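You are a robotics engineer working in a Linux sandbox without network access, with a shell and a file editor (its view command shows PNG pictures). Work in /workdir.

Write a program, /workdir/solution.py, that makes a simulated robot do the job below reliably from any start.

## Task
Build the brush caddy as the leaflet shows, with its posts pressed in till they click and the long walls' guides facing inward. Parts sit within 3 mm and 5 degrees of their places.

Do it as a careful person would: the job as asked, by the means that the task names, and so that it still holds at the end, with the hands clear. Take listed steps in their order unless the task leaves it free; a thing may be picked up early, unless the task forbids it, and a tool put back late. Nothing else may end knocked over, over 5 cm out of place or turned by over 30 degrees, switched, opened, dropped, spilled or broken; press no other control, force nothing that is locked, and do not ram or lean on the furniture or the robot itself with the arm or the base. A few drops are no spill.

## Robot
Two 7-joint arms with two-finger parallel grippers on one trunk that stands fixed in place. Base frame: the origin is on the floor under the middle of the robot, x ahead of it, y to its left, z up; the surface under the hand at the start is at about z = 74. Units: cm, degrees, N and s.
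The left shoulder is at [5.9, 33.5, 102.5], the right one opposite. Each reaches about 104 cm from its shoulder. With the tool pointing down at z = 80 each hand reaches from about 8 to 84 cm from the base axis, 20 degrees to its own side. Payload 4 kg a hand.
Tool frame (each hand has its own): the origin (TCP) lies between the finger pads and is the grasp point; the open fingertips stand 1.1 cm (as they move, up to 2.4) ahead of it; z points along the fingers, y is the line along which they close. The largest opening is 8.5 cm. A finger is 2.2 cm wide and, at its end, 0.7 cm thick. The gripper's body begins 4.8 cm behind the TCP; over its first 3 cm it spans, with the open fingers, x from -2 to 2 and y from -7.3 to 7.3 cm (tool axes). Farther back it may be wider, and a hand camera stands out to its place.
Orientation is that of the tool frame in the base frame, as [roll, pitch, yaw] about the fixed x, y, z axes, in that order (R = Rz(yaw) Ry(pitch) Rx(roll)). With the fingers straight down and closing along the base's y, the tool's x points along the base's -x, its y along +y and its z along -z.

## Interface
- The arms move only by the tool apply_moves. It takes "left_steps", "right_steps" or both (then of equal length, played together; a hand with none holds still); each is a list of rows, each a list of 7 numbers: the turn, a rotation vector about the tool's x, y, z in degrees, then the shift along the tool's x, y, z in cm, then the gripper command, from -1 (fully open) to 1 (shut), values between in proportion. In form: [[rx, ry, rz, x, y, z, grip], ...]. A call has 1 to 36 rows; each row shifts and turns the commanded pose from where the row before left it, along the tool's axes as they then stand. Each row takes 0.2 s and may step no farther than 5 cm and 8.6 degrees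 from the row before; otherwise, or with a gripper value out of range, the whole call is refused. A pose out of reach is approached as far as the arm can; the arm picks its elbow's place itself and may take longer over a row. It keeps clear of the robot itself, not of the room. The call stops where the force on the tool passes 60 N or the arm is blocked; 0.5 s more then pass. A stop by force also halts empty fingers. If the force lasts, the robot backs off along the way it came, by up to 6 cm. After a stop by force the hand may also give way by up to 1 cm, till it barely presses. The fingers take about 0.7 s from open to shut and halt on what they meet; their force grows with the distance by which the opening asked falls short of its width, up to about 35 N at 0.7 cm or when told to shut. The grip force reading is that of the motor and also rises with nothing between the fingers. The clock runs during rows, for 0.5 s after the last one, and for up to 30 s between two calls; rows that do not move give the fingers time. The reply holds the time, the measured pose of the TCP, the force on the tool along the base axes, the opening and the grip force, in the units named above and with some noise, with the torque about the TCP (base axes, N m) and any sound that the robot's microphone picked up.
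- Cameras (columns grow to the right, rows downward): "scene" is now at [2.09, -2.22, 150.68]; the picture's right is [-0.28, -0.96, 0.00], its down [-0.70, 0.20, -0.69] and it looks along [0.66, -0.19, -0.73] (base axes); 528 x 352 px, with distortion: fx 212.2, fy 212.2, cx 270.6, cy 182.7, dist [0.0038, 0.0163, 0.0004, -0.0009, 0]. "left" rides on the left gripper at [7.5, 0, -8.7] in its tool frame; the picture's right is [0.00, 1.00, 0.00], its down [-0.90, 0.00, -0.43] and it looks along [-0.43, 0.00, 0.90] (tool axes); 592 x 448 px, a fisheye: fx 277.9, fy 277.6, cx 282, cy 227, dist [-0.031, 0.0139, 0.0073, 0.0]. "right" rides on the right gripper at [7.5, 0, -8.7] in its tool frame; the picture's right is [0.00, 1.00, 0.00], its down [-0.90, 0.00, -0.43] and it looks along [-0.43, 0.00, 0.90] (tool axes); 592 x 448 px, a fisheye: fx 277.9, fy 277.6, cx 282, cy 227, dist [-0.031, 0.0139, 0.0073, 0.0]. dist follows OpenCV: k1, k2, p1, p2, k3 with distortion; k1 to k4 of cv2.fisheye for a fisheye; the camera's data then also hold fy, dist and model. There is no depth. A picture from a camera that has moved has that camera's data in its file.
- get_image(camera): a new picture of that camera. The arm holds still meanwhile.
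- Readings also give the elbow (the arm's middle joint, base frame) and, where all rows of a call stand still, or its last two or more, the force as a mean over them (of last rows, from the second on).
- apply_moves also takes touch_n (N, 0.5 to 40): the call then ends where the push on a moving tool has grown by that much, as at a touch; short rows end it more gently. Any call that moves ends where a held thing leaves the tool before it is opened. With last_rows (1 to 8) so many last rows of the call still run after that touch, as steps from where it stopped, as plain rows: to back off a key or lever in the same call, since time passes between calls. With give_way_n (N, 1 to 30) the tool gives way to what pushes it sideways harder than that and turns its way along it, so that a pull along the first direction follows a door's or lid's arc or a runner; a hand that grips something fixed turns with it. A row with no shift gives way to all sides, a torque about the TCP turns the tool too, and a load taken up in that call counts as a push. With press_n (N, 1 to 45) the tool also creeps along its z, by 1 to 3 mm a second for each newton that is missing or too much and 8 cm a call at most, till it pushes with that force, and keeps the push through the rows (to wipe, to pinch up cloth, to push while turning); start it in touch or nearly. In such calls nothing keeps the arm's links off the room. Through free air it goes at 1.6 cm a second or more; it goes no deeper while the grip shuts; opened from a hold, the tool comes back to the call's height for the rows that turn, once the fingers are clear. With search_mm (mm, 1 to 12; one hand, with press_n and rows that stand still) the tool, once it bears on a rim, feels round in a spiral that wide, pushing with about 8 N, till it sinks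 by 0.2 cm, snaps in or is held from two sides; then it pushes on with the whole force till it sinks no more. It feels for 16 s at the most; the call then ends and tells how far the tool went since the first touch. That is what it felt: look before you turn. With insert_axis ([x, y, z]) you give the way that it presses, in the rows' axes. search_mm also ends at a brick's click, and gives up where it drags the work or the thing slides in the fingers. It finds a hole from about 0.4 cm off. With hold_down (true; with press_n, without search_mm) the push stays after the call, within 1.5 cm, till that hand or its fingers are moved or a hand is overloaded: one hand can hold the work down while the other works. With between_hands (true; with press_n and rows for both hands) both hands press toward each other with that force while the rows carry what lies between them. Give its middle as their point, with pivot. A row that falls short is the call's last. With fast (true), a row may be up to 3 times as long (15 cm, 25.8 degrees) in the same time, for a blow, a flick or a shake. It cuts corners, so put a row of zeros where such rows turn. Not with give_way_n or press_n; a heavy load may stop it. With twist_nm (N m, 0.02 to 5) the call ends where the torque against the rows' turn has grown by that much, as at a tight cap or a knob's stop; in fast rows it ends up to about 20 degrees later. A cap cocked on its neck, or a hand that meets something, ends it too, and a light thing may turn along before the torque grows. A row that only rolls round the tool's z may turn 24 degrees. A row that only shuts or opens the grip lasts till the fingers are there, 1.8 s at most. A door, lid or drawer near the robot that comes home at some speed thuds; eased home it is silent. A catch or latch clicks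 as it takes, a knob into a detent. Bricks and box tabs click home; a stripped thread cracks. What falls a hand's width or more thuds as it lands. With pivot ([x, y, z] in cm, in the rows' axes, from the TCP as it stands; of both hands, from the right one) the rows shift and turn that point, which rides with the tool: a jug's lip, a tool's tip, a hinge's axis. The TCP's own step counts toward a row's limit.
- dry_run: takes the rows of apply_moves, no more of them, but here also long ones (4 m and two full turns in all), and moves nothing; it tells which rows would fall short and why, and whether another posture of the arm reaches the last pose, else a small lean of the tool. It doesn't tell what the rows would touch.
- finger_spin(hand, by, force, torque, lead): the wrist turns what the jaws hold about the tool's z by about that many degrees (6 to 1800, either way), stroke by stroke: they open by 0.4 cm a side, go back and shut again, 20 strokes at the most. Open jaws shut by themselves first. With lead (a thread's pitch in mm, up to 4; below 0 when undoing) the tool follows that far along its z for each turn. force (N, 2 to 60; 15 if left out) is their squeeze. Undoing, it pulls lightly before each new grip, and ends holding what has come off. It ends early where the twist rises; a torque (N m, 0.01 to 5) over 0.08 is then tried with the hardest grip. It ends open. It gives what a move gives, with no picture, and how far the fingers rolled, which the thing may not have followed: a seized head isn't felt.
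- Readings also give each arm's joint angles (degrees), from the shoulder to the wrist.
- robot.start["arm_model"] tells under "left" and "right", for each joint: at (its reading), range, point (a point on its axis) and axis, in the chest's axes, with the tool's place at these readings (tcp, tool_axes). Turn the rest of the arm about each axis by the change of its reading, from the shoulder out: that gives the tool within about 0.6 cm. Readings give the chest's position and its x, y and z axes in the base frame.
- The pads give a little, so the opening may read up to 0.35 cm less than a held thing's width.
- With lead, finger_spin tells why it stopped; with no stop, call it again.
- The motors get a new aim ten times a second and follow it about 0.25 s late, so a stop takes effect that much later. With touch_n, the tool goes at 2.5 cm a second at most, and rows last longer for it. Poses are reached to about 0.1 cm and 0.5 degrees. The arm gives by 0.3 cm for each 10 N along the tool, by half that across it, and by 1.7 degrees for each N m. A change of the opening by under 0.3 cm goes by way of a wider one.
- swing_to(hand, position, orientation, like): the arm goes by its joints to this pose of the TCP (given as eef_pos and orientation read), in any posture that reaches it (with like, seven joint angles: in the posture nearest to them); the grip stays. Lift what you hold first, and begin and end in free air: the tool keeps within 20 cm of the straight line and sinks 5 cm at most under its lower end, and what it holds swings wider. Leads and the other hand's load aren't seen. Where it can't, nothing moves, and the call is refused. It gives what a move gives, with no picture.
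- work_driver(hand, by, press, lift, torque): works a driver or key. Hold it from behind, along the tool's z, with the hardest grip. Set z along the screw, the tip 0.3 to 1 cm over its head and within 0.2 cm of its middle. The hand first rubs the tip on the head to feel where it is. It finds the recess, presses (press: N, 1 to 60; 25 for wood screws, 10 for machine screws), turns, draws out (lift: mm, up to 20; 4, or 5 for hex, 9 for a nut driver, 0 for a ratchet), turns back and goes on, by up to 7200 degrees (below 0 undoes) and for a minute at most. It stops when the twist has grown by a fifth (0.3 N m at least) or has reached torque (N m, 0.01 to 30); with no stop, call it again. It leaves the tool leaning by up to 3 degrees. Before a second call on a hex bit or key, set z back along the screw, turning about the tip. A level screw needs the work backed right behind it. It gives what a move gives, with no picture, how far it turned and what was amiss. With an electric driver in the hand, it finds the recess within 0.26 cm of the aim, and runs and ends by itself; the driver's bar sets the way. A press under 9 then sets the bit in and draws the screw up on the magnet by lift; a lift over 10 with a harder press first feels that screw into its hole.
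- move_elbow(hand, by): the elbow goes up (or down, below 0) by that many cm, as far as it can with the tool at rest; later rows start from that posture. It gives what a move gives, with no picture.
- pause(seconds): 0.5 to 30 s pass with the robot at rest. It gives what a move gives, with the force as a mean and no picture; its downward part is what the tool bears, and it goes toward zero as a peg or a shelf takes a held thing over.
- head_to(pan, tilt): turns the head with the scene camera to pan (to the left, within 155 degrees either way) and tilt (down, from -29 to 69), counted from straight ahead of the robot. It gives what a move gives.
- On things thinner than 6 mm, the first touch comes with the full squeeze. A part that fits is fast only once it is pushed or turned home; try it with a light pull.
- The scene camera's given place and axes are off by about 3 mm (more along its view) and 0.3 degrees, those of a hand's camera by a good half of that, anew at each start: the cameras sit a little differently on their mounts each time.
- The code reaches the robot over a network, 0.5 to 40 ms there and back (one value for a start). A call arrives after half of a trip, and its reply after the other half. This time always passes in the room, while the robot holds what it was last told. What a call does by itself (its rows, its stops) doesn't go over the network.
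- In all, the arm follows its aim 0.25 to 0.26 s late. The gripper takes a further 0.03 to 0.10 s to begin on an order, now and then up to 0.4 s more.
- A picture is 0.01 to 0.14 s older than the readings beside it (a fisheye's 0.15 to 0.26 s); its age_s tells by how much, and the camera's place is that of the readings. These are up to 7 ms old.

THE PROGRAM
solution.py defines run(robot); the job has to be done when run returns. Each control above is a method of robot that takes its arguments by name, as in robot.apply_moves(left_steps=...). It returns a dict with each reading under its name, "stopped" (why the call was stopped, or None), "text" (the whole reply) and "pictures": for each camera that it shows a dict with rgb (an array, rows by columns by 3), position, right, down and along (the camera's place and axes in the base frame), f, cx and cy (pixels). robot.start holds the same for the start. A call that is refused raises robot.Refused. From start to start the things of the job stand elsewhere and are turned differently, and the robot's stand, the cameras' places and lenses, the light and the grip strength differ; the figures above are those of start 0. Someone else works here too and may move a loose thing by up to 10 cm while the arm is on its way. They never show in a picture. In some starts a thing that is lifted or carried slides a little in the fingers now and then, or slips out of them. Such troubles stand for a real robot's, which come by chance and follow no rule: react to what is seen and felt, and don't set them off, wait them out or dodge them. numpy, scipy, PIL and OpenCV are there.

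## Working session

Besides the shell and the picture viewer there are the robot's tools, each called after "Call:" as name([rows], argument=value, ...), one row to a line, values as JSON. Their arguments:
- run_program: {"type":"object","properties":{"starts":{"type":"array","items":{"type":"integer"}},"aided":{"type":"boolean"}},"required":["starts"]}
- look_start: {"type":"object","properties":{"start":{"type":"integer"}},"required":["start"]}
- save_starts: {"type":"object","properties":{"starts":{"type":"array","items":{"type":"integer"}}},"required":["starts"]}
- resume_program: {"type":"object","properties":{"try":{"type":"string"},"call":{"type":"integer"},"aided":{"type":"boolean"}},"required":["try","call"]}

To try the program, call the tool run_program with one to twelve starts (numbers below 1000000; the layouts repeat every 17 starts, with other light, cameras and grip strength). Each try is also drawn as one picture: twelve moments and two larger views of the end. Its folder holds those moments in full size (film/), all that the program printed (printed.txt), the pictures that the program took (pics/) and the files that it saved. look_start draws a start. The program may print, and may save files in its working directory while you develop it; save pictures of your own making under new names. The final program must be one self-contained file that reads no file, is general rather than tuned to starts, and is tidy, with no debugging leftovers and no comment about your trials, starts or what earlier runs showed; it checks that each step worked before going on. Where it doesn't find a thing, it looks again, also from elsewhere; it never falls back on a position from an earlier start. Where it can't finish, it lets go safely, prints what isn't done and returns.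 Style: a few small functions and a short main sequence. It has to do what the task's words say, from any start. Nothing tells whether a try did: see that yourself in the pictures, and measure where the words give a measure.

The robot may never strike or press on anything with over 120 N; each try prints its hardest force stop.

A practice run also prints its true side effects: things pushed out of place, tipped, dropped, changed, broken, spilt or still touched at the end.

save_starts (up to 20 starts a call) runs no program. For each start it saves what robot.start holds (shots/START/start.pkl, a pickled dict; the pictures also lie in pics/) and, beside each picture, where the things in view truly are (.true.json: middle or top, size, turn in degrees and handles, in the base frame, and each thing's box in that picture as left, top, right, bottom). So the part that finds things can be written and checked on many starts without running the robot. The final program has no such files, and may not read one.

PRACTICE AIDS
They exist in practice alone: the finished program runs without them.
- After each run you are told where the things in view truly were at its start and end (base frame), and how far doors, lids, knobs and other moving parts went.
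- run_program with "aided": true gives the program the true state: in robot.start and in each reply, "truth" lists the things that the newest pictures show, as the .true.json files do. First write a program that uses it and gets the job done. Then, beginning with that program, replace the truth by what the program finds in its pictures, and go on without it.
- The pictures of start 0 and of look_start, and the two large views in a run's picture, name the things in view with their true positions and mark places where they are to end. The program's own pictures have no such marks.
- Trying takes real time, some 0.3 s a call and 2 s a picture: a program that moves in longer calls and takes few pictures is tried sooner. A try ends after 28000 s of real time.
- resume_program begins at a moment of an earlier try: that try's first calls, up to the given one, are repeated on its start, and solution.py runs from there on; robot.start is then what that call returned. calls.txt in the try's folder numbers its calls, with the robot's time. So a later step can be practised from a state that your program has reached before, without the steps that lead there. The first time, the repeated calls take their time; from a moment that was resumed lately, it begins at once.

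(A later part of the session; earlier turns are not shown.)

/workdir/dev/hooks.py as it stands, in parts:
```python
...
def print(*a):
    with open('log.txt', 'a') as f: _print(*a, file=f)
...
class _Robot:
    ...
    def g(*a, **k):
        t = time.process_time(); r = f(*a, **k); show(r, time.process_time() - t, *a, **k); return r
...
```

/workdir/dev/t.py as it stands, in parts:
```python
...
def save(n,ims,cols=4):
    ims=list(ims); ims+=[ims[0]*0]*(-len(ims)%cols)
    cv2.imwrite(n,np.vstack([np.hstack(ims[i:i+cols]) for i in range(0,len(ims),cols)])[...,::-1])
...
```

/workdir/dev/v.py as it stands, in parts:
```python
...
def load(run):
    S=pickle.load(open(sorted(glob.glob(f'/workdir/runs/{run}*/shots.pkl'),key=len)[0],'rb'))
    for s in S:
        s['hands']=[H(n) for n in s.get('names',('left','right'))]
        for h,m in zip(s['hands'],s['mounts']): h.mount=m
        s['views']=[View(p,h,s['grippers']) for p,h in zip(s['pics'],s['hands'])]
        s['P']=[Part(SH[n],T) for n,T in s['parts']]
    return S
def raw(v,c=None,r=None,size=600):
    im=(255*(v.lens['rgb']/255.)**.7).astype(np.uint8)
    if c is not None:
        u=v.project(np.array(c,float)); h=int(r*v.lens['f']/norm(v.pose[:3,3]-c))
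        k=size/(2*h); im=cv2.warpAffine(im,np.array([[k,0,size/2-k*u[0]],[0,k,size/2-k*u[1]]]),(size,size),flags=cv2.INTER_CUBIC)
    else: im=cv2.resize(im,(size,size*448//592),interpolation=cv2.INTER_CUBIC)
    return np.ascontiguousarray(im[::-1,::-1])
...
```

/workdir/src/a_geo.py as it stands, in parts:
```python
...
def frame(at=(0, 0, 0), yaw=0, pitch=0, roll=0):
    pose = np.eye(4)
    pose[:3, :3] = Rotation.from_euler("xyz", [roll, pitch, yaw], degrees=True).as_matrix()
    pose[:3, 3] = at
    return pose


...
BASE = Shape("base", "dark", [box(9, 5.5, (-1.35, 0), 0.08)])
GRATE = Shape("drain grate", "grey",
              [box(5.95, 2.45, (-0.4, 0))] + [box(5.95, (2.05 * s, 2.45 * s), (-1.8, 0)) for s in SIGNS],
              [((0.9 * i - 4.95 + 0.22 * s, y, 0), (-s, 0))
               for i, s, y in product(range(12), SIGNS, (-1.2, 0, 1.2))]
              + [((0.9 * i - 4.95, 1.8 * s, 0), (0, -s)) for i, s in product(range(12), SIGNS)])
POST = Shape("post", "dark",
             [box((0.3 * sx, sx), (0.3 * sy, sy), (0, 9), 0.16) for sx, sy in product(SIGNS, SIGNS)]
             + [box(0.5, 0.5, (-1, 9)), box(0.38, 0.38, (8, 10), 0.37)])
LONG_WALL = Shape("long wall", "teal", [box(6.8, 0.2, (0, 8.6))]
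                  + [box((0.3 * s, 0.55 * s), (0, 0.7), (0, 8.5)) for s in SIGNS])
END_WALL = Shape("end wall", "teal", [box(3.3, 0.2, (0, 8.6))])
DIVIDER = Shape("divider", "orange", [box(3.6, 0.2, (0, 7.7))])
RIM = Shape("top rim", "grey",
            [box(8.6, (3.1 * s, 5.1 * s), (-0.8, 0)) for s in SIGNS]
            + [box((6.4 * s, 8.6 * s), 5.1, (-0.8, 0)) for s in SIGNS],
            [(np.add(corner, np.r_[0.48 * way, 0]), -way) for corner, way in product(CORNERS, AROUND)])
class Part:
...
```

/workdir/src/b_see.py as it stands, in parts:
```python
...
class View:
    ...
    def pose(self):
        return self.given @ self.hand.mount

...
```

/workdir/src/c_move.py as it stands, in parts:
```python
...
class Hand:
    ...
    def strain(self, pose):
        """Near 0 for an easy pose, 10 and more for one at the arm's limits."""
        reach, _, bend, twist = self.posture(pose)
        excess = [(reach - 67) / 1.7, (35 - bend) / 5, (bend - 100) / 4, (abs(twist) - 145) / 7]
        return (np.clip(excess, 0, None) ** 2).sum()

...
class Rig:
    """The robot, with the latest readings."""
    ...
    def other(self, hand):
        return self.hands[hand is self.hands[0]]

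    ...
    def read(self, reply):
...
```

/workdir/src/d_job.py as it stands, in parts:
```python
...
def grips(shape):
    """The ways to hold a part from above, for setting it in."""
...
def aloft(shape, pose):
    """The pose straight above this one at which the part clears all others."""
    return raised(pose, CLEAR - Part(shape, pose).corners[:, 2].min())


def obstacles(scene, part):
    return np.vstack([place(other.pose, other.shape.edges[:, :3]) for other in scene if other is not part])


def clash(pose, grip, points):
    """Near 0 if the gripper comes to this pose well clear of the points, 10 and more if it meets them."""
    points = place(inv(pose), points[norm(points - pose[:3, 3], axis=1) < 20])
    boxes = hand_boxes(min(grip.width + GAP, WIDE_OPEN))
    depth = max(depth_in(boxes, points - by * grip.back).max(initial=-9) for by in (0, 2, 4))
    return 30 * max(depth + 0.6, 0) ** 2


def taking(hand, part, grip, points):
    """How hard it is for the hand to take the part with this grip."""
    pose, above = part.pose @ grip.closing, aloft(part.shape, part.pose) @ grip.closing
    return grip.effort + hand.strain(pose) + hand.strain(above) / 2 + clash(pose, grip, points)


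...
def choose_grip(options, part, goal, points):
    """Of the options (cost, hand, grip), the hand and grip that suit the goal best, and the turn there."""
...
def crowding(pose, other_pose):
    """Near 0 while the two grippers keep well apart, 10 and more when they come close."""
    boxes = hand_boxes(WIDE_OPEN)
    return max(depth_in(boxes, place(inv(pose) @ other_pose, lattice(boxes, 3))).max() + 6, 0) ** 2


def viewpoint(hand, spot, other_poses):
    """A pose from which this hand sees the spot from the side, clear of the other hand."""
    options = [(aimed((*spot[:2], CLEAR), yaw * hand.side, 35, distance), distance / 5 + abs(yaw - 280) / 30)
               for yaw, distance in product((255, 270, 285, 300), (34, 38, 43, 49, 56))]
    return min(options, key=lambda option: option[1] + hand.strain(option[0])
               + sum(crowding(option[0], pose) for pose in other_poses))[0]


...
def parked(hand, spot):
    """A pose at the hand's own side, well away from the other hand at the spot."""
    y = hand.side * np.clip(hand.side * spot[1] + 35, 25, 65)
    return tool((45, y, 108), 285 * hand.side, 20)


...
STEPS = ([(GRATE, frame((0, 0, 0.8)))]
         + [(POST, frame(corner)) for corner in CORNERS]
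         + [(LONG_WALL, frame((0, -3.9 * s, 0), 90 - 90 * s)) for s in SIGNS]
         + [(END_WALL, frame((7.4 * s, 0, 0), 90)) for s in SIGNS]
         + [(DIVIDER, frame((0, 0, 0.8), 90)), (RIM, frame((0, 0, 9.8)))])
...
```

```bash
cd /workdir && cat dev/hooks.py dev/build.py dev/lg.sh dev/v.py; cat /tmp/j.py; cat /tmp/f.py
```

```text
# ======== dev hooks
import pickle, time, base64, traceback
np.set_printoptions(precision=2, suppress=True, linewidth=200)
_L = dict(n=0, shots=[], t=0, rig=None, truth=None)
_print = print
def print(*a):
    with open('log.txt', 'a') as f: _print(*a, file=f)
def _st(T): return np.r_[T[:3, 3], Rotation.from_matrix(T[:3, :3]).as_euler('xyz', degrees=True)]
class _Robot:
    def __init__(s, r): s.r = r; s.start = r.start; s.Refused = r.Refused
    def __getattr__(s, name):
        def call(**kw):
            _L['n'] += 1
            r = getattr(s.r, name)(**kw)
            _L['t'] = r.get('t', _L['t'])
            if r.get('truth'): _L['truth'] = r['truth']
            if name in ('apply_moves', 'swing_to'):
                hs = [h for h in ('left', 'right') if h + '_steps' in kw or kw.get('hand') == h]
                o = {k: v for k, v in kw.items() if not k.endswith('_steps') and k not in ('insert_axis', 'position', 'orientation', 'like')}
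                ex = {k: v for k, v in r.items() if k not in ('text', 'pictures', 'truth', 't', 'stopped') and not k.startswith(('left', 'right', 'chest', 'head'))}
                tx = [l for l in r['text'].split('\n') if l and not l.startswith(('left', 'right', 'chest', 'head', 't:', 'truth'))]
                print(f"   #{_L['n']} t{_L['t']}", name[:5], [len(kw.get(h + '_steps', [])) for h in hs], o or '', *[f"{h[0]} {r[h+'_eef_pos']} F{r[h+'_ft_force']} w{r[h+'_width']}" for h in hs], (r['stopped'] or '')[:70], {k:v for k,v in ex.items() if not k.startswith('stopped')} or '', [l[:160] for l in tx if not l.startswith('stopped')] or '')
            return r
        return call
_look = Rig.look
def _look2(self, *hs):
    v = _look(self, *hs)
    _L['shots'].append(dict(n=_L['n'], pics=[x.lens for x in v], grippers=v[0].grippers, mounts=[x.hand.mount for x in v], names=[x.hand.name for x in v], truth=_L['truth'],
                            parts=[(p.shape.name, p.pose) for p in _L.get('all', [])]))
    print(f"   look {len(_L['shots'])-1} (#{_L['n']})")
    return v
Rig.look = _look2
def _wrap(name, show):
    f = globals()[name]
    def g(*a, **k):
        t = time.process_time(); r = f(*a, **k); show(r, time.process_time() - t, *a, **k); return r
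    globals()[name] = g
_wrap('search', lambda r, t, parts, *a, **k: print('  search', parts[0].shape.name, len(parts), r, _st(parts[0].pose), round(t, 1)))
_wrap('search_near', lambda r, t, part, views, scene: print('  near', part.shape.name, r, round(agreement([part], views, scene), 2), _st(part.pose), round(t, 1)))
_grasp = grasp
def grasp(rig, hand, part, grip):
    print('  grip', hand.name, _st(grip.closing @ DOWN), grip.width, np.array(hand.posture(part.pose @ grip.closing)))
    return _grasp(rig, hand, part, grip)
_fit = fit
def fit(parts, views, spread, scene=(), about=np.eye(4), calibrate=()):
    before = parts[0].pose
    _fit(parts, views, spread, scene, about, calibrate)
    if traceback.extract_stack()[-2].name != 'fit_best':
        print('  fit', parts[0].shape.name, len(parts), _st(parts[0].pose), 'moved', to_step(inv(before) @ parts[0].pose), np.array([agreement(parts, [v], scene) for v in views]))
_wrap('fit_best', lambda r, t, parts, views, changes, spread, scene=(), *a, **k: not traceback.extract_stack()[-3].name.startswith('search') and parts[0].pose[0, 3] > 20 and print('  best', parts[0].shape.name, len(changes), r, round(agreement(parts, views, scene), 2), _st(parts[0].pose), np.array([agreement(parts, [v], scene) for v in views[:2]]), round(t, 1)))
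_DROPS = {}
_pick_up = pick_up
def pick_up(rig, bench, part, slot):
    _pick_up(rig, bench, part, slot)
    d = _DROPS.pop(len(bench.caddy) - 1, None)
    if d is not None:
        hand = rig.holder()
        rig.move({hand: hand.bringing(frame((d[0], d[1], 0)) @ part.pose @ frame((0, 0, 0), *d[2:]))})
        print('DROP', _st(part.pose))
        rig.fingers(hand, hand.grip.width + 1)
_install = install
def install(rig, bench, shape, slot):
    k = len(bench.caddy) - 1
    _L['all'] = [p for g in [bench.caddy] + bench.groups for p in g]
    if k >= _STOP: raise SystemExit
    print(f"STEP {k} {shape.name} after call {_L['n']}")
    pickle.dump(dict(n=_L['n'], k=k, caddy=[(p.shape.name, p.pose) for p in bench.caddy], groups=[[(p.shape.name, p.pose) for p in g] for g in bench.groups], hands=[(h.mount, h.opening) for h in rig.hands]), open(f'state{k}.pkl', 'wb'))
    return _install(rig, bench, shape, slot)
_run = run
def run(robot):
    robot = _Robot(robot)
    try:
        if _STATE:
            S = pickle.loads(base64.b64decode(_STATE)); rig = Rig(robot); _L['n'] = _CALL or S['n']
            shapes = {s.name: s for s in [BASE, *HANDLING]}
            caddy, *groups = ([Part(shapes[n], T) for n, T in g] for g in [S['caddy']] + S['groups'])
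            bench = Bench(caddy[0]); bench.caddy, bench.groups = caddy, groups
            for p in caddy + sum(groups, []): p.found = True
            for h, (m, o) in zip(rig.hands, S['hands']): h.mount, h.opening = m, 8.5
            for shape, slot in STEPS[S['k']:]: install(rig, bench, shape, slot)
        else: _run(robot)
    except SystemExit: pass
    except Exception: print(traceback.format_exc()); _print(traceback.format_exc()[-300:])
    finally: pickle.dump(_L['shots'], open('shots.pkl', 'wb'))
import sys,glob,base64
s=''.join(open(f).read() for f in sorted(glob.glob('/workdir/src/*.py')))
a=dict(x.split('=') for x in sys.argv[1:] if '=' in x)
if 'final' not in sys.argv:
    s+=open('/workdir/dev/hooks.py').read()
    s+=f"\n_CALL={a.get('call',0)}\n_STOP={a.get('stop',99)}\n_STATE={base64.b64encode(open(a['state'],'rb').read()) if 'state' in a else None!r}\n"
    if 'extra' in a: s+=open(a['extra']).read()
compile(s,'solution.py','exec'); open('/workdir/solution.py','w').write(s); print(len(s.split('\n')),'lines')
#!/bin/bash
# short log: no plain moves
grep -vE '^   look|^   #[0-9]+ t[0-9.]+ apply \[[0-9, ]+\] (\{.touch_n.: 6\})? ?[lr] \[[^]]*\] F\[[^]]*\] w[0-9.]+( r \[[^]]*\] F\[[^]]*\] w[0-9.]+)? *$' /workdir/runs/$1*/log.txt | sed -E "s/stopped in row ([0-9]+) \((left|right) hand\): the force on the tool changed by as ?m?u?c?h?/TOUCH \1/; s/\['heard[^]]*\]//; s/ +/ /g; s/\{'touch_n': 6\}//" | cut -c1-${2:-200}
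# usage: v.py run out cols size look:hand ...   (overlay of the model at that look)
exec(open('/workdir/dev/t.py').read())
SH={s.name:s for s in (BASE,GRATE,POST,LONG_WALL,END_WALL,DIVIDER,RIM)}
def load(run):
    S=pickle.load(open(sorted(glob.glob(f'/workdir/runs/{run}*/shots.pkl'),key=len)[0],'rb'))
    for s in S:
        s['hands']=[H(n) for n in s.get('names',('left','right'))]
        for h,m in zip(s['hands'],s['mounts']): h.mount=m
        s['views']=[View(p,h,s['grippers']) for p,h in zip(s['pics'],s['hands'])]
        s['P']=[Part(SH[n],T) for n,T in s['parts']]
    return S
def raw(v,c=None,r=None,size=600):
    im=(255*(v.lens['rgb']/255.)**.7).astype(np.uint8)
    if c is not None:
        u=v.project(np.array(c,float)); h=int(r*v.lens['f']/norm(v.pose[:3,3]-c))
        k=size/(2*h); im=cv2.warpAffine(im,np.array([[k,0,size/2-k*u[0]],[0,k,size/2-k*u[1]]]),(size,size),flags=cv2.INTER_CUBIC)
    else: im=cv2.resize(im,(size,size*448//592),interpolation=cv2.INTER_CUBIC)
    return np.ascontiguousarray(im[::-1,::-1])
def over(v,parts,c,r,size=600,scene=()):
    im=np.ascontiguousarray(raw(v,c,r,size)[::-1,::-1]); u=v.project(np.array(c,float)); h=int(r*v.lens['f']/norm(v.pose[:3,3]-c)); k=size/(2*h); off=np.arange(-3,3.1,.5)
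    for p in parts:
        _,px,n=outline(v,p,{*scene,*parts})
        if not len(px): continue
        d,w=nearest_edges(edge_profiles(v,p,px,n,off),off)
        for q,dd,ww in zip(px,d,w): cv2.circle(im,tuple(np.int32((k*(q-u)+size/2)*16)),20,(0,255,0) if abs(dd)<.9 and ww>.5 else (255,0,0),-1,cv2.LINE_AA,4)
    return im[::-1,::-1]
import sys,json,glob,time; sys.path.insert(0,'/workdir')
import numpy as np
exec(''.join(open(f).read() for f in sorted(glob.glob('/workdir/src/*.py'))))
np.set_printoptions(precision=0,suppress=True,linewidth=200)
import pickle
class R: pass
def world(s):
    T={}
    for f in glob.glob(f'/workdir/shots/{s}/pics/*.true.json'):
        for t in json.load(open(f))['things']:
            if 'size' in t: T[(t['name'],tuple(t['centre']))]=t
    P=[]
    for (n,c),t in T.items():
        m={'caddy base':(BASE,75.55),'drain grate':(GRATE,c[2]+.9),'corner post':(POST,75.6),'long wall panel':(LONG_WALL,74.6),'end wall panel':(END_WALL,74.6),'dividing panel':(DIVIDER,74.6),'top rim':(RIM,77.4)}.get(n)
        if m: P.append(Part(m[0],frame((c[0],c[1],m[1]),t['yaw']+180)))
    return [p for p in P if p.shape is BASE],[p for p in P if p.shape is not BASE]
for s in range(17):
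    r=R(); r.start=pickle.load(open(f'/workdir/shots/{s}/start.pkl','rb')); rig=Rig(r)
    caddy,loose=world(s); out=[]; t0=time.time()
    for shape,slot in STEPS:
        c=[p for p in loose if p.shape is shape]
        if not c: out.append('-'); continue
        part=min(c,key=lambda p:norm(p.pose[:2,3]))
        h,g,goal=choose_grip(rig,part,caddy[0].pose@slot,caddy+loose)
        pts=np.vstack([place(o.pose,o.shape.edges[:,:3]) for o in caddy+loose if o is not part])
        sn=max(h.strain(x@g) for x in(part.pose,goal,aloft(shape,part.pose),aloft(shape,goal)))
        cl=max(clash(x@g,HANDLING[shape].width+GAP,pts) for x in(part.pose,goal))
        o=rig.other(h); hv=aloft(shape,goal)@g; v=viewpoint(o,goal[:3,3],[hv,goal@g])
        cr=max(crowding(v,hv),crowding(v,goal@g),crowding(parked(o,caddy[0]),aloft(shape,part.pose)@g))
        out.append(f"{h.name[0]}{np.degrees(np.arccos(-g[2,2])):.0f}"+(f"s{sn:.0f}" if sn>2 else '')+(f"c{cl:.1f}" if cl>-.4 else '')+(f"x{cr:.0f}" if cr>2 else '')+(f"v{o.strain(v):.0f}" if o.strain(v)>2 else '')+(f"p{o.strain(parked(o,caddy[0])):.0f}" if o.strain(parked(o,caddy[0]))>2 else ''))
        part.pose=goal; loose.remove(part); caddy.append(part)
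    print(s,*out,round(time.time()-t0))
exec(open('/workdir/dev/v.py').read())
TN={'post':'corner post','long wall':'long wall panel','end wall':'end wall panel','divider':'dividing panel','drain grate':'drain grate','top rim':'top rim'}
FLIPS=[frame(),frame(roll=180),frame(pitch=180),frame(yaw=180)]
def search_fallen(part,views,scene,log=None):
    shape,others=part.shape,set(scene)-{part}
    corner=np.r_[part.pose[:2,3]-CELL*CELLS[0]/2,TABLE]
    volume=colour_volume(views,shape.colour,corner,others)
    centre=frame(shape.centre); back=inv(part.pose)
    poses=[pose_in(volume,corner,shape,seed) for seed in range(4)]
    if log is not None: log+=poses
    a=fit_best([part],views,[p@back for p in poses],(.8,.8,.8,6,6,6),others,centre)
    return fit_best([part],views,[part.pose@centre@f@inv(centre)@inv(part.pose) for f in FLIPS],(.5,.5,.5,4,4,4),others,centre)
if __name__=='__main__':
  ims=[]
  for r in ('017_start1','017_start7','017_start10'):
    S=load(r); print(r,len(S)); known={}
    for d in range(5):
        ss=S[4+4*d+1:4+4*d+4]; views=[v for s in ss for v in s['views']]
        if len(ss)<3: continue
        P=ss[0]['P']
        for i,T in known.items(): P[i].pose=T
        i=len(P)-1; part=P[i]; name=part.shape.name
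        known={k-1 if 0 else k:v for k,v in known.items()}
        # dropped parts are at the end of the list, in order
        for j,T in enumerate(hist if d else []): P[len(P)-1-d+j].pose=T
        if d==0: hist=[]
        t=time.time(); log=[]; a=search_fallen(part,views,P,log); hist.append(part.pose)
        c=place(part.pose,part.shape.centre); tr=[x for s in ss for x in (s['truth'] or []) if x['name']==TN[name]]
        x=min(tr,key=lambda x:norm(np.subtract(x['centre'],c)))
        print(name,round(a,2),c,'err',c-x['centre'],'tilt',round(np.degrees(np.arccos(part.pose[2,2]))),x['tilt'],'cem',np.array([norm(place(p,part.shape.centre)-x['centre']) for p in log]),round(time.time()-t,1))
        v=max(views,key=lambda v:len(outline(v,part,set(P))[0])/norm(v.pose[:3,3]-c))
        ims.append(over(v,[part],c,9,300,set(P)))
  save('/tmp/o.png',ims,5)
```

```bash
cd /workdir && cat dev/t.py; cat > /tmp/j.py <<'EOF'
import sys,json,glob,time; sys.path.insert(0,'/workdir')
import numpy as np
exec(''.join(open(f).read() for f in sorted(glob.glob('/workdir/src/*.py'))))
np.set_printoptions(precision=0,suppress=True,linewidth=200)
import pickle
class R: pass
def world(s):
    T={}
    for f in glob.glob(f'/workdir/shots/{s}/pics/*.true.json'):
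        for t in json.load(open(f))['things']:
            if 'size' in t: T[(t['name'],tuple(t['centre']))]=t
    P=[]
    for (n,c),t in T.items():
        m={'caddy base':(BASE,75.55),'drain grate':(GRATE,c[2]+.9),'corner post':(POST,75.6),'long wall panel':(LONG_WALL,74.6),'end wall panel':(END_WALL,74.6),'dividing panel':(DIVIDER,74.6),'top rim':(RIM,77.4)}.get(n)
        if m: P.append(Part(m[0],frame((c[0],c[1],m[1]),t['yaw']+180)))
    return [p for p in P if p.shape is BASE],[p for p in P if p.shape is not BASE]
if __name__=='__main__':
 for s in range(17):
    r=R(); r.start=pickle.load(open(f'/workdir/shots/{s}/start.pkl','rb')); rig=Rig(r)
    caddy,loose=world(s); out=[]; t0=time.time()
    for shape,slot in STEPS:
        c=[p for p in loose if p.shape is shape]
        if not c: out.append('-'); continue
        part=min(c,key=lambda p:norm(p.pose[:2,3]))
        pts=obstacles(caddy+loose,part); goal=caddy[0].pose@slot
        options = [(taking(hand, part, grip, pts) + max(-hand.side * (part.pose - goal)[1, 3], 0) / 5, hand, grip)
               for hand, grip in product(rig.hands, grips(part.shape))]
        h,G,turn=choose_grip(options,part,goal,pts); goal=goal@turn; g=G.holding
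        sn=max(h.strain(x@g) for x in(part.pose,goal,aloft(shape,part.pose),aloft(shape,goal)))
        cl=max(clash(x@g,G,pts) for x in(part.pose,goal))
        o=rig.other(h); hv=aloft(shape,goal)@g; v=viewpoint(o,goal[:3,3],[hv,goal@g]); pk=parked(o,part.pose[:3,3])
        cr=max(crowding(v,hv),crowding(v,goal@g)); cp=crowding(pk,aloft(shape,part.pose)@g)
        out.append(f"{h.name[0]}{np.degrees(np.arccos(-g[2,2])):.0f}"+(f"s{sn:.0f}" if sn>2 else '')+(f"c{cl:.1f}" if cl>1 else '')+(f"x{cr:.0f}" if cr>2 else '')+(f"X{cp:.0f}" if cp>2 else '')+(f"v{o.strain(v):.0f}" if o.strain(v)>2 else '')+(f"p{o.strain(pk):.0f}" if o.strain(pk)>2 else ''))
        part.pose=goal; loose.remove(part); caddy.append(part)
    print(s,caddy[0].pose[:2,3],*out,round(time.time()-t0))
EOF
python3 /tmp/j.py
```

```text
import pickle,time,json,glob,sys,os
import numpy as np
np.set_printoptions(precision=2,suppress=True,linewidth=200)
exec(open('/workdir/src/a_geo.py').read()+open('/workdir/src/b_see.py').read())
class H:
    def __init__(s,n): s.name=n; s.mount=np.eye(4)
def mkviews(S,hands):
    V={}
    for s in S:
        st=s['state']
        g=[(frame(st[h+'_eef_pos'],*st[h+'_orientation'][::-1]),hand_boxes(st[h+'_width'])) for h in hands]
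        V[s['tag']+s['hand'][0]]=View(s['pic'],hands[s['hand']],g)
    return V
def draw(view,parts,scene=(),z=2,crop=True,size=None):
    im=cv2.resize((255*(view.lens['rgb']/255.)**.7).astype(np.uint8),None,fx=z,fy=z,interpolation=cv2.INTER_CUBIC); A=[]
    for p in parts:
        o={*scene,*parts}
        off=np.arange(-3,3.1,.5)
        _,px,n=outline(view,p,o)
        if not len(px): continue
        d,w=nearest_edges(edge_profiles(view,p,px,n,off),off); A.append(px)
        for u,dd,ww in zip(px,d,w):
            cv2.circle(im,tuple(np.int32(((u+.5)*z-.5)*16)),16,(0,255,0) if abs(dd)<.9 and ww>.5 else (255,0,0),-1,cv2.LINE_AA,4)
    if crop and A:
        A=np.vstack(A)*z; c=(A.min(0)+A.max(0))/2; h=np.ptp(A,axis=0).max()/2+15*z
        im=cv2.getRectSubPix(im,(int(2*h),int(2*h)),tuple(map(float,c)))
    if size: im=cv2.resize(im,(size,size) if crop else (size,size*448//592),interpolation=cv2.INTER_AREA)
    return im[::-1,::-1]
def save(n,ims,cols=4):
    ims=list(ims); ims+=[ims[0]*0]*(-len(ims)%cols)
    cv2.imwrite(n,np.vstack([np.hstack(ims[i:i+cols]) for i in range(0,len(ims),cols)])[...,::-1])
def st(T): return np.r_[T[:3,3],Rotation.from_matrix(T[:3,:3]).as_euler('xyz',degrees=True)]
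0 [ 55. -10.] r0 r0 r0 r0 r0 l12 l0 l0 l12s2 l12 r0 9
1 [ 48. -12.] r0 r0 r0 r0 r0 l0 l12 l0 l12 l0 r0 8
2 [47. -1.] l0 r0 r0 r0 r0 l0 l0 l0 l0 l0 r0 5
3 [ 59. -10.] r0s16 r12s9 r0s10 r12s9 r12 l12 l24s6 l34s3c9.1 l0 l12 r0 8
4 [55.  3.] r0 r12 r0 r12 r0 l0 l0 l12 l0 l0 r0 7
5 [52. -2.] r0 r0 r0 r0 r0 l0 l0 l0 l12 l0 r0 7
6 [50. -9.] l0 r0 r0 r0 r0 l0 l0 l12 l0 l0 r0 5
7 [ 50. -11.] r0 r0 r0 r0 r0 l12 l0 l0 l12 l0 r0 8
8 [57.  4.] l12 r24s2 r24 r12s3 r12 l0 l0s9 l12 l0 l0 r0 6
9 [66.  8.] l0 r34s7 r34s4 r24s6 r24 l24 l0s7 l0 l12 l12 r12 6
10 [50. -4.] r0 r0s3 r0s3 r12s3 r12 l0 l0 l0 l0 l0 r0 7
11 [58.  0.] r0c4.1 r0 r12 r0 r0 l12 l0 l0 l12 l0 r0 5
12 [54.  4.] r0 r12 r12 r0 r0 l0 l0 l0 l0 l0 r0 7
13 [53.  5.] r0 r12 r12 r0 r0 l0 l0 l0 l0 l0 r0 7
14 [60. -4.] l12 r12 r12 r0 r0 l12 l0 l24s4c5.1 l0 l12 r0 5
15 [60.  4.] r0 r12s4 r24s3 r0s4 r12 l12 l0 l0 l12 l0 r0 6
16 [55.  4.] r12 r0 r12 r0 r0 l0 l0 l0 l0 l0 r0 7
```

```bash
cd /workdir && python3 dev/build.py
```

```text
1141 lines
```

Call:
run_program(starts=[12,3])

```text
start 12: the program ran to its end; ended at 667 s after 391 calls; force stops 0; side effects: none; picture: runs/018_start12/film.png
truly, at the start (base frame, cm): caddy base middle [54.0, 4.3, 74.8], turned -105.0 degrees; drain grate middle [64.3, -42.9, 75.7], turned -71.0 degrees; long wall panel middle [61.1, 32.9, 78.9], turned -91.0 degrees; end wall panel middle [50.0, 39.0, 78.9], turned -91.0 degrees; long wall panel middle [55.6, 33.0, 78.9], turned -91.0 degrees; end wall panel middle [49.7, 27.4, 78.9], turned -91.0 degrees; dividing panel middle [43.4, 33.4, 78.4], turned -91.0 degrees; top rim middle [56.9, -23.2, 77.0], turned -97.0 degrees; corner post middle [66.2, -15.3, 80.2], turned -97.0 degrees; corner post middle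 [65.4, -21.3, 80.2], turned -97.0 degrees; corner post middle [64.6, -27.2, 80.2], turned -97.0 degrees; corner post middle [63.8, -33.2, 80.2], turned -97.0 degrees; panel rack middle [50.9, 33.2, 74.9], turned -91.0 degrees; post block middle [55.1, -23.0, 75.3], turned -97.0 degrees; yellow dishcloth middle [81.1, 16.5, 76.5]; caddy leaflet middle [84.1, -19.3, 87.3], turned -92.0 degrees
truly, at the end (base frame, cm): caddy base middle [53.8, 4.5, 74.8], turned -104.0 degrees; drain grate middle [53.8, 4.6, 75.5], turned -104.0 degrees; long wall panel middle [50.3, 5.5, 79.9], turned 76.0 degrees; end wall panel middle [52.0, -2.6, 79.9], turned -14.0 degrees; long wall panel middle [57.4, 3.7, 79.9], turned -104.0 degrees; end wall panel middle [55.7, 11.7, 79.9], turned -14.0 degrees; dividing panel middle [54.0, 4.6, 80.2], turned -14.0 degrees; top rim middle [53.8, 4.6, 85.0], turned 76.0 degrees; corner post middle [51.9, 12.6, 80.2], turned 166.0 degrees; corner post middle [59.4, 10.7, 80.2], turned -105.0 degrees; corner post middle [48.2, -1.7, 80.2], turned -14.0 degrees; corner post middle [55.8, -3.6, 80.2], turned -14.0 degrees; panel rack middle [50.8, 33.2, 74.9], turned -91.0 degrees; post block middle [55.1, -23.0, 75.3], turned -97.0 degrees

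start 3: the program ran to its end; ended at 460 s after 151 calls; force stops 0; side effects: none; picture: runs/018_start3/film.png
truly, at the start (base frame, cm): caddy base middle [58.6, -9.5, 74.8], turned 108.0 degrees; drain grate middle [74.0, -54.6, 75.7], turned 77.0 degrees; long wall panel middle [74.2, 22.0, 78.9], turned -90.0 degrees; end wall panel middle [63.0, 27.8, 78.9], turned -90.0 degrees; long wall panel middle [68.7, 22.0, 78.9], turned -90.0 degrees; end wall panel middle [63.0, 16.2, 78.9], turned -90.0 degrees; dividing panel middle [56.5, 22.0, 78.4], turned -90.0 degrees; top rim middle [65.8, -36.0, 77.0], turned -90.0 degrees; corner post middle [74.0, -27.0, 80.2], turned -90.0 degrees; corner post middle [74.0, -33.0, 80.2], turned -90.0 degrees; corner post middle [74.0, -39.0, 80.2], turned -90.0 degrees; corner post middle [74.0, -45.0, 80.2], turned -90.0 degrees; panel rack middle [64.0, 22.0, 74.9], turned -90.0 degrees
truly, at the end (base frame, cm): caddy base middle [58.6, -9.5, 74.8], turned 108.0 degrees; drain grate middle [58.5, -9.5, 75.5], turned -72.0 degrees; long wall panel middle [74.2, 22.0, 78.9], turned -90.0 degrees; end wall panel middle [63.0, 27.8, 78.9], turned -90.0 degrees; long wall panel middle [68.7, 22.0, 78.9], turned -90.0 degrees; end wall panel middle [63.0, 16.2, 78.9], turned -90.0 degrees; dividing panel middle [56.5, 22.0, 78.4], turned -90.0 degrees; top rim middle [65.8, -36.0, 77.0], turned -90.0 degrees; corner post middle [74.0, -20.7, 76.0], turned 90.0 degrees; corner post middle [74.0, -27.5, 78.1], turned -90.0 degrees; corner post middle [74.0, -33.8, 78.0], turned -90.0 degrees; corner post middle [74.0, -39.9, 78.0], turned -90.0 degrees; post block middle [64.0, -36.0, 75.3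], turned -90.0 degrees; caddy leaflet middle [92.7, -23.2, 87.3], turned -94.0 degrees; panel rack middle [64.0, 22.0, 74.9], turned -90.0 degrees
, bench, shape, slot)
    ~~~~~~~^^^^^^^^^^^^^^^^^^^^^^^^^
  File "solution.py", line 1120, in install
    return _install(rig, bench, shape, slot)
  File "solution.py", line 1037, in install
    raise Trouble(f"the {shape.name} could not be set in")
<run_path>.Trouble: the post could not be set in
```

```bash
cd /workdir && dev/lg.sh 018_start3 220
```

```text
 #1 t1.3 swing [0] {'hand': 'left'} l [45.0, 22.01, 105.03] F[0.3, 0.4, 0.2] w8.5 
 #2 t15.7 swing [0] {'hand': 'right'} r [44.99, -22.05, 105.03] F[0.6, -0.7, 0.6] w8.49 
 search base 1 True [ 58.59 -9.45 75.55 0. -0. -72.26] 2.8
 fit base 1 [ 58.63 -9.42 75.55 -0. 0. -72.11] moved [-0.02 0.05 0. -0. 0. 0.15] [0.91 0.9 0.7 0.88 0.88 0.89 0.88 0.91]
 best base 1 True 0.96 [ 58.63 -9.42 75.55 -0. 0. -72.11] [0.91 0.9 ] 0.3
 search top rim 1 True [ 65.84 -35.99 77.4 -0. 0. -89.99] 5.0
 search post 4 True [ 73.95 -44.89 75.6 -0. -0. -0.08] 7.1
 search long wall 4 True [68.95 22.06 74.6 -0. -0. 90.02] 10.6
 search divider 1 True [ 56.48 22.02 74.6 -0. -0. -89.89] 8.5
 search drain grate 1 True [ 74.32 -54.66 76.56 20.54 -0.31 77.56] 12.8
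STEP 0 drain grate after call 18
 best drain grate 1 True 0.96 [ 74.36 -54.62 76.56 20.54 -0.31 76.79] [0.96] 0.1
 grip right [ 0.32 0.51 0.16 -20.41 11.27 -4.16] 4.9 [ 71.51 -11.88 80.55 -96.31]
 best drain grate 5 False 0.34 [ 58.62 -9.43 89.12 0.1 0.1 -72.22] [0.44 0.2 ] 0.9
 best drain grate 5 False 0.34 [ 58.62 -9.43 89.12 0.1 0.1 -72.22] [0.44 0.2 ] 0.9
 best drain grate 5 True 0.5 [ 58.64 -9.32 89.03 0.08 1.11 -72.19] [0.56 0.4 ] 0.9
 best base 1 True 0.83 [ 58.57 -9.48 75.55 -0. 0. -72.16] [0.87 0.43] 0.1
 #37 t101.0 apply [10]  r [58.71, -9.85, 77.88] F[0.5, -0.1, 0.5] w5.15 TOUCH 5 
down [ 0.04 0.08 1.12 -0.02 0.01 -0.01]
 best base 1 True 0.86 [ 58.61 -9.43 75.55 -0. 0. -72.07] [0.84 0.78] 0.1
 best drain grate 2 True 0.94 [ 58.5 -9.49 76.41 0.16 -0.15 -72.05] [0.9 0.95] 0.3
placed True [ 0.03 -0.12 0.06 0.16 -0.15 0.03]
STEP 1 post after call 43
 best post 1 False 0.08 [ 73.97 -26.89 75.6 -0. -0. -0.08] [0.08] 0.1
Looking again, since the post is not where it was.
 best base 1 True 0.95 [ 58.62 -9.43 75.55 0. 0. -72.1 ] [0.9 0.97] 0.7
 best top rim 1 True 0.82 [ 65.89 -35.96 77.4 -0. 0. -90.01] [0.58 0.67] 0.4
 best post 1 False 0.03 [ 73.95 -44.89 75.6 -0. -0. -0.08] [0. 0.05] 0.5
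 best long wall 1 True 0.96 [68.94 22.06 74.6 -0. -0. 90.19] [0.91 0.93] 0.4
 best divider 1 True 0.94 [ 56.51 22.06 74.6 -0. -0. -89.6 ] [0.83 0.78] 0.1
 best post 1 False 0.07 [ 73.97 -26.89 75.6 -0. -0. -0.08] [0.01 0.03] 0.1
 search post 3 False [ 73.95 -44.89 75.6 -0. -0. -0.08] 7.2
 search post 1 False [ 73.97 -26.89 75.6 -0. -0. -0.08] 6.1
 near post False 0.07 [ 73.97 -26.89 75.6 -0. -0. -0.08] 25.0
Looking again, since the post was not found.
 best base 1 True 0.96 [ 58.61 -9.45 75.55 0. 0. -72.11] [0.91 0.96] 0.6
 best top rim 1 True 0.8 [ 65.86 -35.97 77.4 -0. 0. -90.06] [0.59 0.66] 0.6
 best post 1 False 0.04 [ 73.95 -44.89 75.6 -0. -0. -0.08] [0. 0.07] 0.8
 best long wall 1 True 0.96 [68.97 22.07 74.6 -0. -0. 90.16] [0.92 0.91] 1.0
 best divider 1 True 0.93 [ 56.52 22.08 74.6 -0. -0. -89.65] [0.83 0.78] 0.2
 best post 1 False 0.06 [ 73.97 -26.89 75.6 -0. -0. -0.08] [0.01 0.06] 0.3
 search post 3 False [ 73.95 -44.89 75.6 -0. -0. -0.08] 7.5
 search post 1 False [ 73.97 -26.89 75.6 -0. -0. -0.08] 6.0
 near post False 0.06 [ 73.97 -26.89 75.6 -0. -0. -0.08] 27.2
Looking again, since the post was not found.
 best base 1 True 0.96 [ 58.62 -9.43 75.55 0. 0. -72.08] [0.9 0.96] 0.8
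 best top rim 1 True 0.84 [ 65.88 -35.96 77.4 -0. 0. -90.02] [0.58 0.69] 0.6
 best post 1 False 0.04 [ 73.95 -44.89 75.6 -0. -0. -0.08] [0. 0.06] 0.7
 best long wall 1 True 0.95 [68.95 22.06 74.6 -0. -0. 90.16] [0.92 0.92] 0.9
 best divider 1 True 0.93 [ 56.51 22.08 74.6 -0. -0. -89.66] [0.83 0.78] 0.2
 best post 1 False 0.08 [ 73.97 -26.89 75.6 -0. -0. -0.08] [0.02 0.07] 0.3
 search post 3 False [ 73.95 -44.89 75.6 -0. -0. -0.08] 7.3
 search post 1 False [ 73.97 -26.89 75.6 -0. -0. -0.08] 5.6
 near post False 0.09 [ 73.97 -26.89 75.6 -0. -0. -0.08] 24.6
Looking again, since the post was not found.
 best base 1 True 0.96 [ 58.62 -9.43 75.55 0. 0. -72.06] [0.91 0.97] 0.9
 best top rim 1 True 0.82 [ 65.9 -35.96 77.4 -0. 0. -90. ] [0.57 0.66] 0.6
 best post 1 False 0.03 [ 73.95 -44.89 75.6 -0. -0. -0.08] [0. 0.05] 0.7
 best long wall 1 True 0.95 [68.94 22.07 74.6 -0. -0. 90.14] [0.91 0.92] 0.9
 best divider 1 True 0.93 [ 56.5 22.08 74.6 -0. -0. -89.52] [0.83 0.78] 0.2
 best post 1 False 0.06 [ 73.97 -26.89 75.6 -0. -0. -0.08] [0.01 0.04] 0.4
 search post 3 False [ 73.95 -44.89 75.6 -0. -0. -0.08] 7.3
 search post 1 False [ 73.97 -26.89 75.6 -0. -0. -0.08] 6.2
 near post False 0.07 [ 73.97 -26.89 75.6 -0. -0. -0.08] 21.6
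Looking again, since the post was not found.
 best base 1 True 0.96 [ 58.62 -9.44 75.55 0. 0. -72.08] [0.9 0.97] 0.4
 best top rim 1 True 0.82 [ 65.88 -35.96 77.4 -0. 0. -90.04] [0.57 0.71] 0.2
 best post 1 False 0.04 [ 73.95 -44.89 75.6 -0. -0. -0.08] [0. 0.05] 0.3
 best long wall 1 True 0.95 [68.96 22.07 74.6 -0. -0. 90.18] [0.9 0.91] 0.4
 best divider 1 True 0.91 [ 56.51 22.08 74.6 -0. -0. -89.72] [0.83 0.78] 0.1
 best post 1 False 0.08 [ 73.97 -26.89 75.6 -0. -0. -0.08] [0.01 0.04] 0.1
 search post 3 False [ 73.95 -44.89 75.6 -0. -0. -0.08] 3.7
 search post 1 False [ 73.97 -26.89 75.6 -0. -0. -0.08] 3.1
 near post False 0.07 [ 73.97 -26.89 75.6 -0. -0. -0.08] 12.8
Looking again, since the post was not found.
Traceback (most recent call last):
 File "solution.py", line 1133, in run
 else: _run(robot)
 ~~~~^^^^^^^
 File "solution.py", line 1049, in run
 install(rig, bench, shape, slot)
 ~~~~~~~^^^^^^^^^^^^^^^^^^^^^^^^^
 File "solution.py", line 1120, in install
 return _install(rig, bench, shape, slot)
 File "solution.py", line 1037, in install
 raise Trouble(f"the {shape.name} could not be set in")
<run_path>.Trouble: the post could not be set in
```

View /workdir/runs/018_start3/film.png

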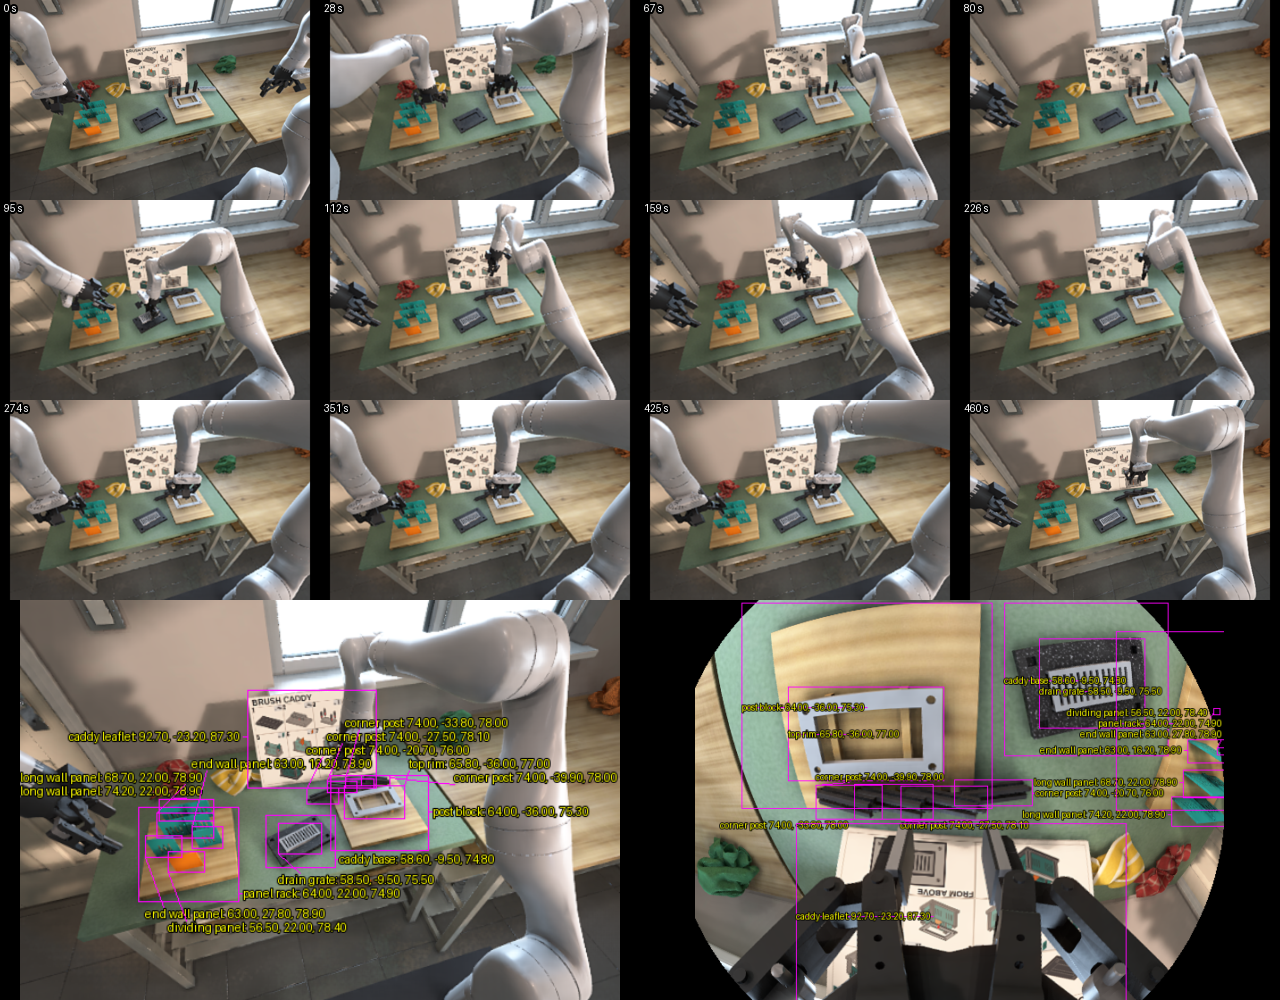

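```bash
cd /workdir && sed -n '/STEP 0/,/STEP 1/p' runs/018_start3/log.txt | cut -c1-260; grep -E "STEP|placed|down|Looking|pop|thud" runs/018_start12/log.txt | cut -c1-200
```

```text
STEP 0 drain grate after call 18
   #19 t66.8 apply [8, 8]  l [44.95, 25.1, 107.9] F[-0.3, 0.4, 0.4] w8.5 r [73.97, -54.05, 90.28] F[0.7, -0.3, -0.2] w6.64   
   look 4 (#21)
  best drain grate 1 True 0.96 [ 74.36 -54.62  76.56  20.54  -0.31  76.79] [0.96] 0.1
  grip right [  0.32   0.51   0.16 -20.41  11.27  -4.16] 4.9 [ 71.51 -11.88  80.55 -96.31]
   #22 t69.2 apply [3]  r [74.11, -54.38, 82.37] F[-0.6, -0.3, 0.8] w6.63   
   #23 t71.1 apply [7] {'touch_n': 6} r [74.03, -54.21, 79.11] F[1.0, 0.5, -0.8] w6.57   
   #24 t73.3 apply [8] {'touch_n': 6} r [74.05, -54.24, 77.93] F[-0.7, 0.0, 0.0] w6.57   
   #25 t75.2 apply [7] {'touch_n': 6} r [74.05, -54.3, 76.93] F[-0.3, -0.7, -0.2] w6.57   
   #26 t77.0 apply [1]  r [74.06, -54.29, 76.95] F[-0.2, 1.0, 0.3] w5.15   
   #27 t78.1 apply [3]  r [74.08, -54.28, 79.46] F[0.4, 0.0, -0.2] w5.15   
   #28 t79.6 apply [4]  r [74.05, -54.26, 89.36] F[-1.2, -0.1, 0.0] w5.15   
   #29 t86.1 apply [28, 28]  l [53.71, 8.33, 101.14] F[-0.2, 0.0, -0.4] w8.5 r [58.71, -9.67, 89.46] F[1.3, 0.4, -0.1] w5.15   
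   look 5 (#32)
  best drain grate 5 False 0.34 [ 58.62  -9.43  89.12   0.1    0.1  -72.22] [0.44 0.2 ] 0.9
  best drain grate 5 False 0.34 [ 58.62  -9.43  89.12   0.1    0.1  -72.22] [0.44 0.2 ] 0.9
  best drain grate 5 True 0.5 [ 58.64  -9.32  89.03   0.08   1.11 -72.19] [0.56 0.4 ] 0.9
  best base 1 True 0.83 [ 58.57  -9.48  75.55  -0.     0.   -72.16] [0.87 0.43] 0.1
   #33 t90.9 apply [1]  r [58.61, -9.87, 89.56] F[0.0, -0.4, 0.2] w5.15   
   #34 t95.2 apply [19] {'touch_n': 6} r [58.63, -9.82, 80.15] F[-1.1, 0.5, -0.8] w5.15   
   #35 t97.5 apply [9] {'touch_n': 6} r [58.58, -9.93, 79.04] F[0.6, -0.1, 0.1] w5.15   
   #36 t99.5 apply [7] {'touch_n': 6} r [58.69, -9.84, 77.97] F[-0.2, 0.1, 0.0] w5.15   
   #37 t101.0 apply [10] {'touch_n': 6} r [58.71, -9.85, 77.88] F[0.5, -0.1, 0.5] w5.15 stopped in row 5 (right hand): the force on the tool changed by as muc  
down [ 0.04  0.08  1.12 -0.02  0.01 -0.01]
   #38 t102.0 apply [1]  r [58.71, -9.84, 77.87] F[-0.3, -0.4, 1.1] w6.62   
   #39 t103.3 apply [4]  r [58.66, -9.77, 82.52] F[-0.4, -0.2, -0.2] w6.62   
   #40 t104.4 apply [3]  r [58.49, -9.61, 90.56] F[-0.4, 0.4, 0.5] w8.52   
   look 6 (#43)
  best base 1 True 0.86 [ 58.61  -9.43  75.55  -0.     0.   -72.07] [0.84 0.78] 0.1
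  best drain grate 2 True 0.94 [ 58.5   -9.49  76.41   0.16  -0.15 -72.05] [0.9  0.95] 0.3
placed True [ 0.03 -0.12  0.06  0.16 -0.15  0.03]
STEP 1 post after call 43
STEP 0 drain grate after call 18
down [ 0.08 -0.12  0.52  0.06 -0.31 -0.08]
placed True [ 0.08  0.06  0.08 -0.02 -0.05  0.25]
STEP 1 post after call 43
down [-0.01 -0.02  0.85 -0.31 -0.11 -0.1 ]
down [ 0.01 -0.06  0.94 -0.08 -0.09 -0.13]
down [-0.07 -0.    0.21 -0.14 -0.24 -0.09]
STEP 2 post after call 86
down [ 0.02 -0.02  0.36 -0.22  0.01 -0.16]
STEP 3 post after call 109
down [ 0.02 -0.01  0.95 -0.23 -0.04  0.01]
down [-0.02  0.02  0.22  0.06 -0.    0.05]
STEP 4 post after call 142
down [-0.02 -0.04  0.94  0.15 -0.06  0.18]
down [ 0.07 -0.12  0.95 -0.21 -0.17  0.15]
down [-0.11 -0.    1.    0.06  0.29  0.21]
down [ 0.07  0.02  1.04 -0.05  0.4  -0.06]
down [0.11 0.02 0.98 0.19 0.13 0.26]
down [ 0.14 -0.08  0.97 -0.16 -0.55 -0.25]
down [ 0.05 -0.09  0.08 -0.02 -0.02  0.15]
STEP 5 long wall after call 225
down [-0.16  0.08  0.04 -0.01  0.24  0.03]
placed True [-0.14  0.    0.2  -0.18 -0.1   0.02]
STEP 6 long wall after call 251
down [-0.04  0.08  0.09  0.08  0.14 -0.03]
placed True [ 0.04  0.05  0.11 -0.1   0.13  0.24]
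STEP 7 end wall after call 277
down [-0.07 -0.04  0.12 -0.29 -0.17 -0.1 ]
placed True [-0.04  0.01  0.03 -0.02 -0.2   0.21]
STEP 8 end wall after call 303
down [-0.02  0.02 -0.02  0.25  0.24 -0.  ]
placed True [-0.06 -0.05  0.07 -0.42 -0.23 -0.26]
STEP 9 divider after call 329
down [-0.04  0.01  7.8   0.19  0.32  0.03]
down [ 0.15  0.11  0.05  0.11 -0.    0.15]
placed True [-0.05 -0.04  0.12  0.61 -0.39  0.89]
STEP 10 top rim after call 365
down [-0.04 -0.03  0.1  -0.13  0.18 -0.2 ]
placed True [ 0.01  0.03  0.04  0.08  0.24 -0.07]
```

```bash
cd /workdir && cat > /tmp/a.py <<'EOF'
exec(open('/workdir/dev/v.py').read())
S=load('018_start3')
ims=[raw(v,size=600) for k in (4,5) for v in S[k]['views']]
save('/tmp/o.png',ims,2)
EOF
python3 /tmp/a.py; ls runs/018_start3/film
```

```text
00_0s.png
01_28s.png
02_67s.png
03_80s.png
04_95s.png
05_112s.png
06_159s.png
07_226s.png
08_274s.png
09_351s.png
10_425s.png
11_460s.png
```

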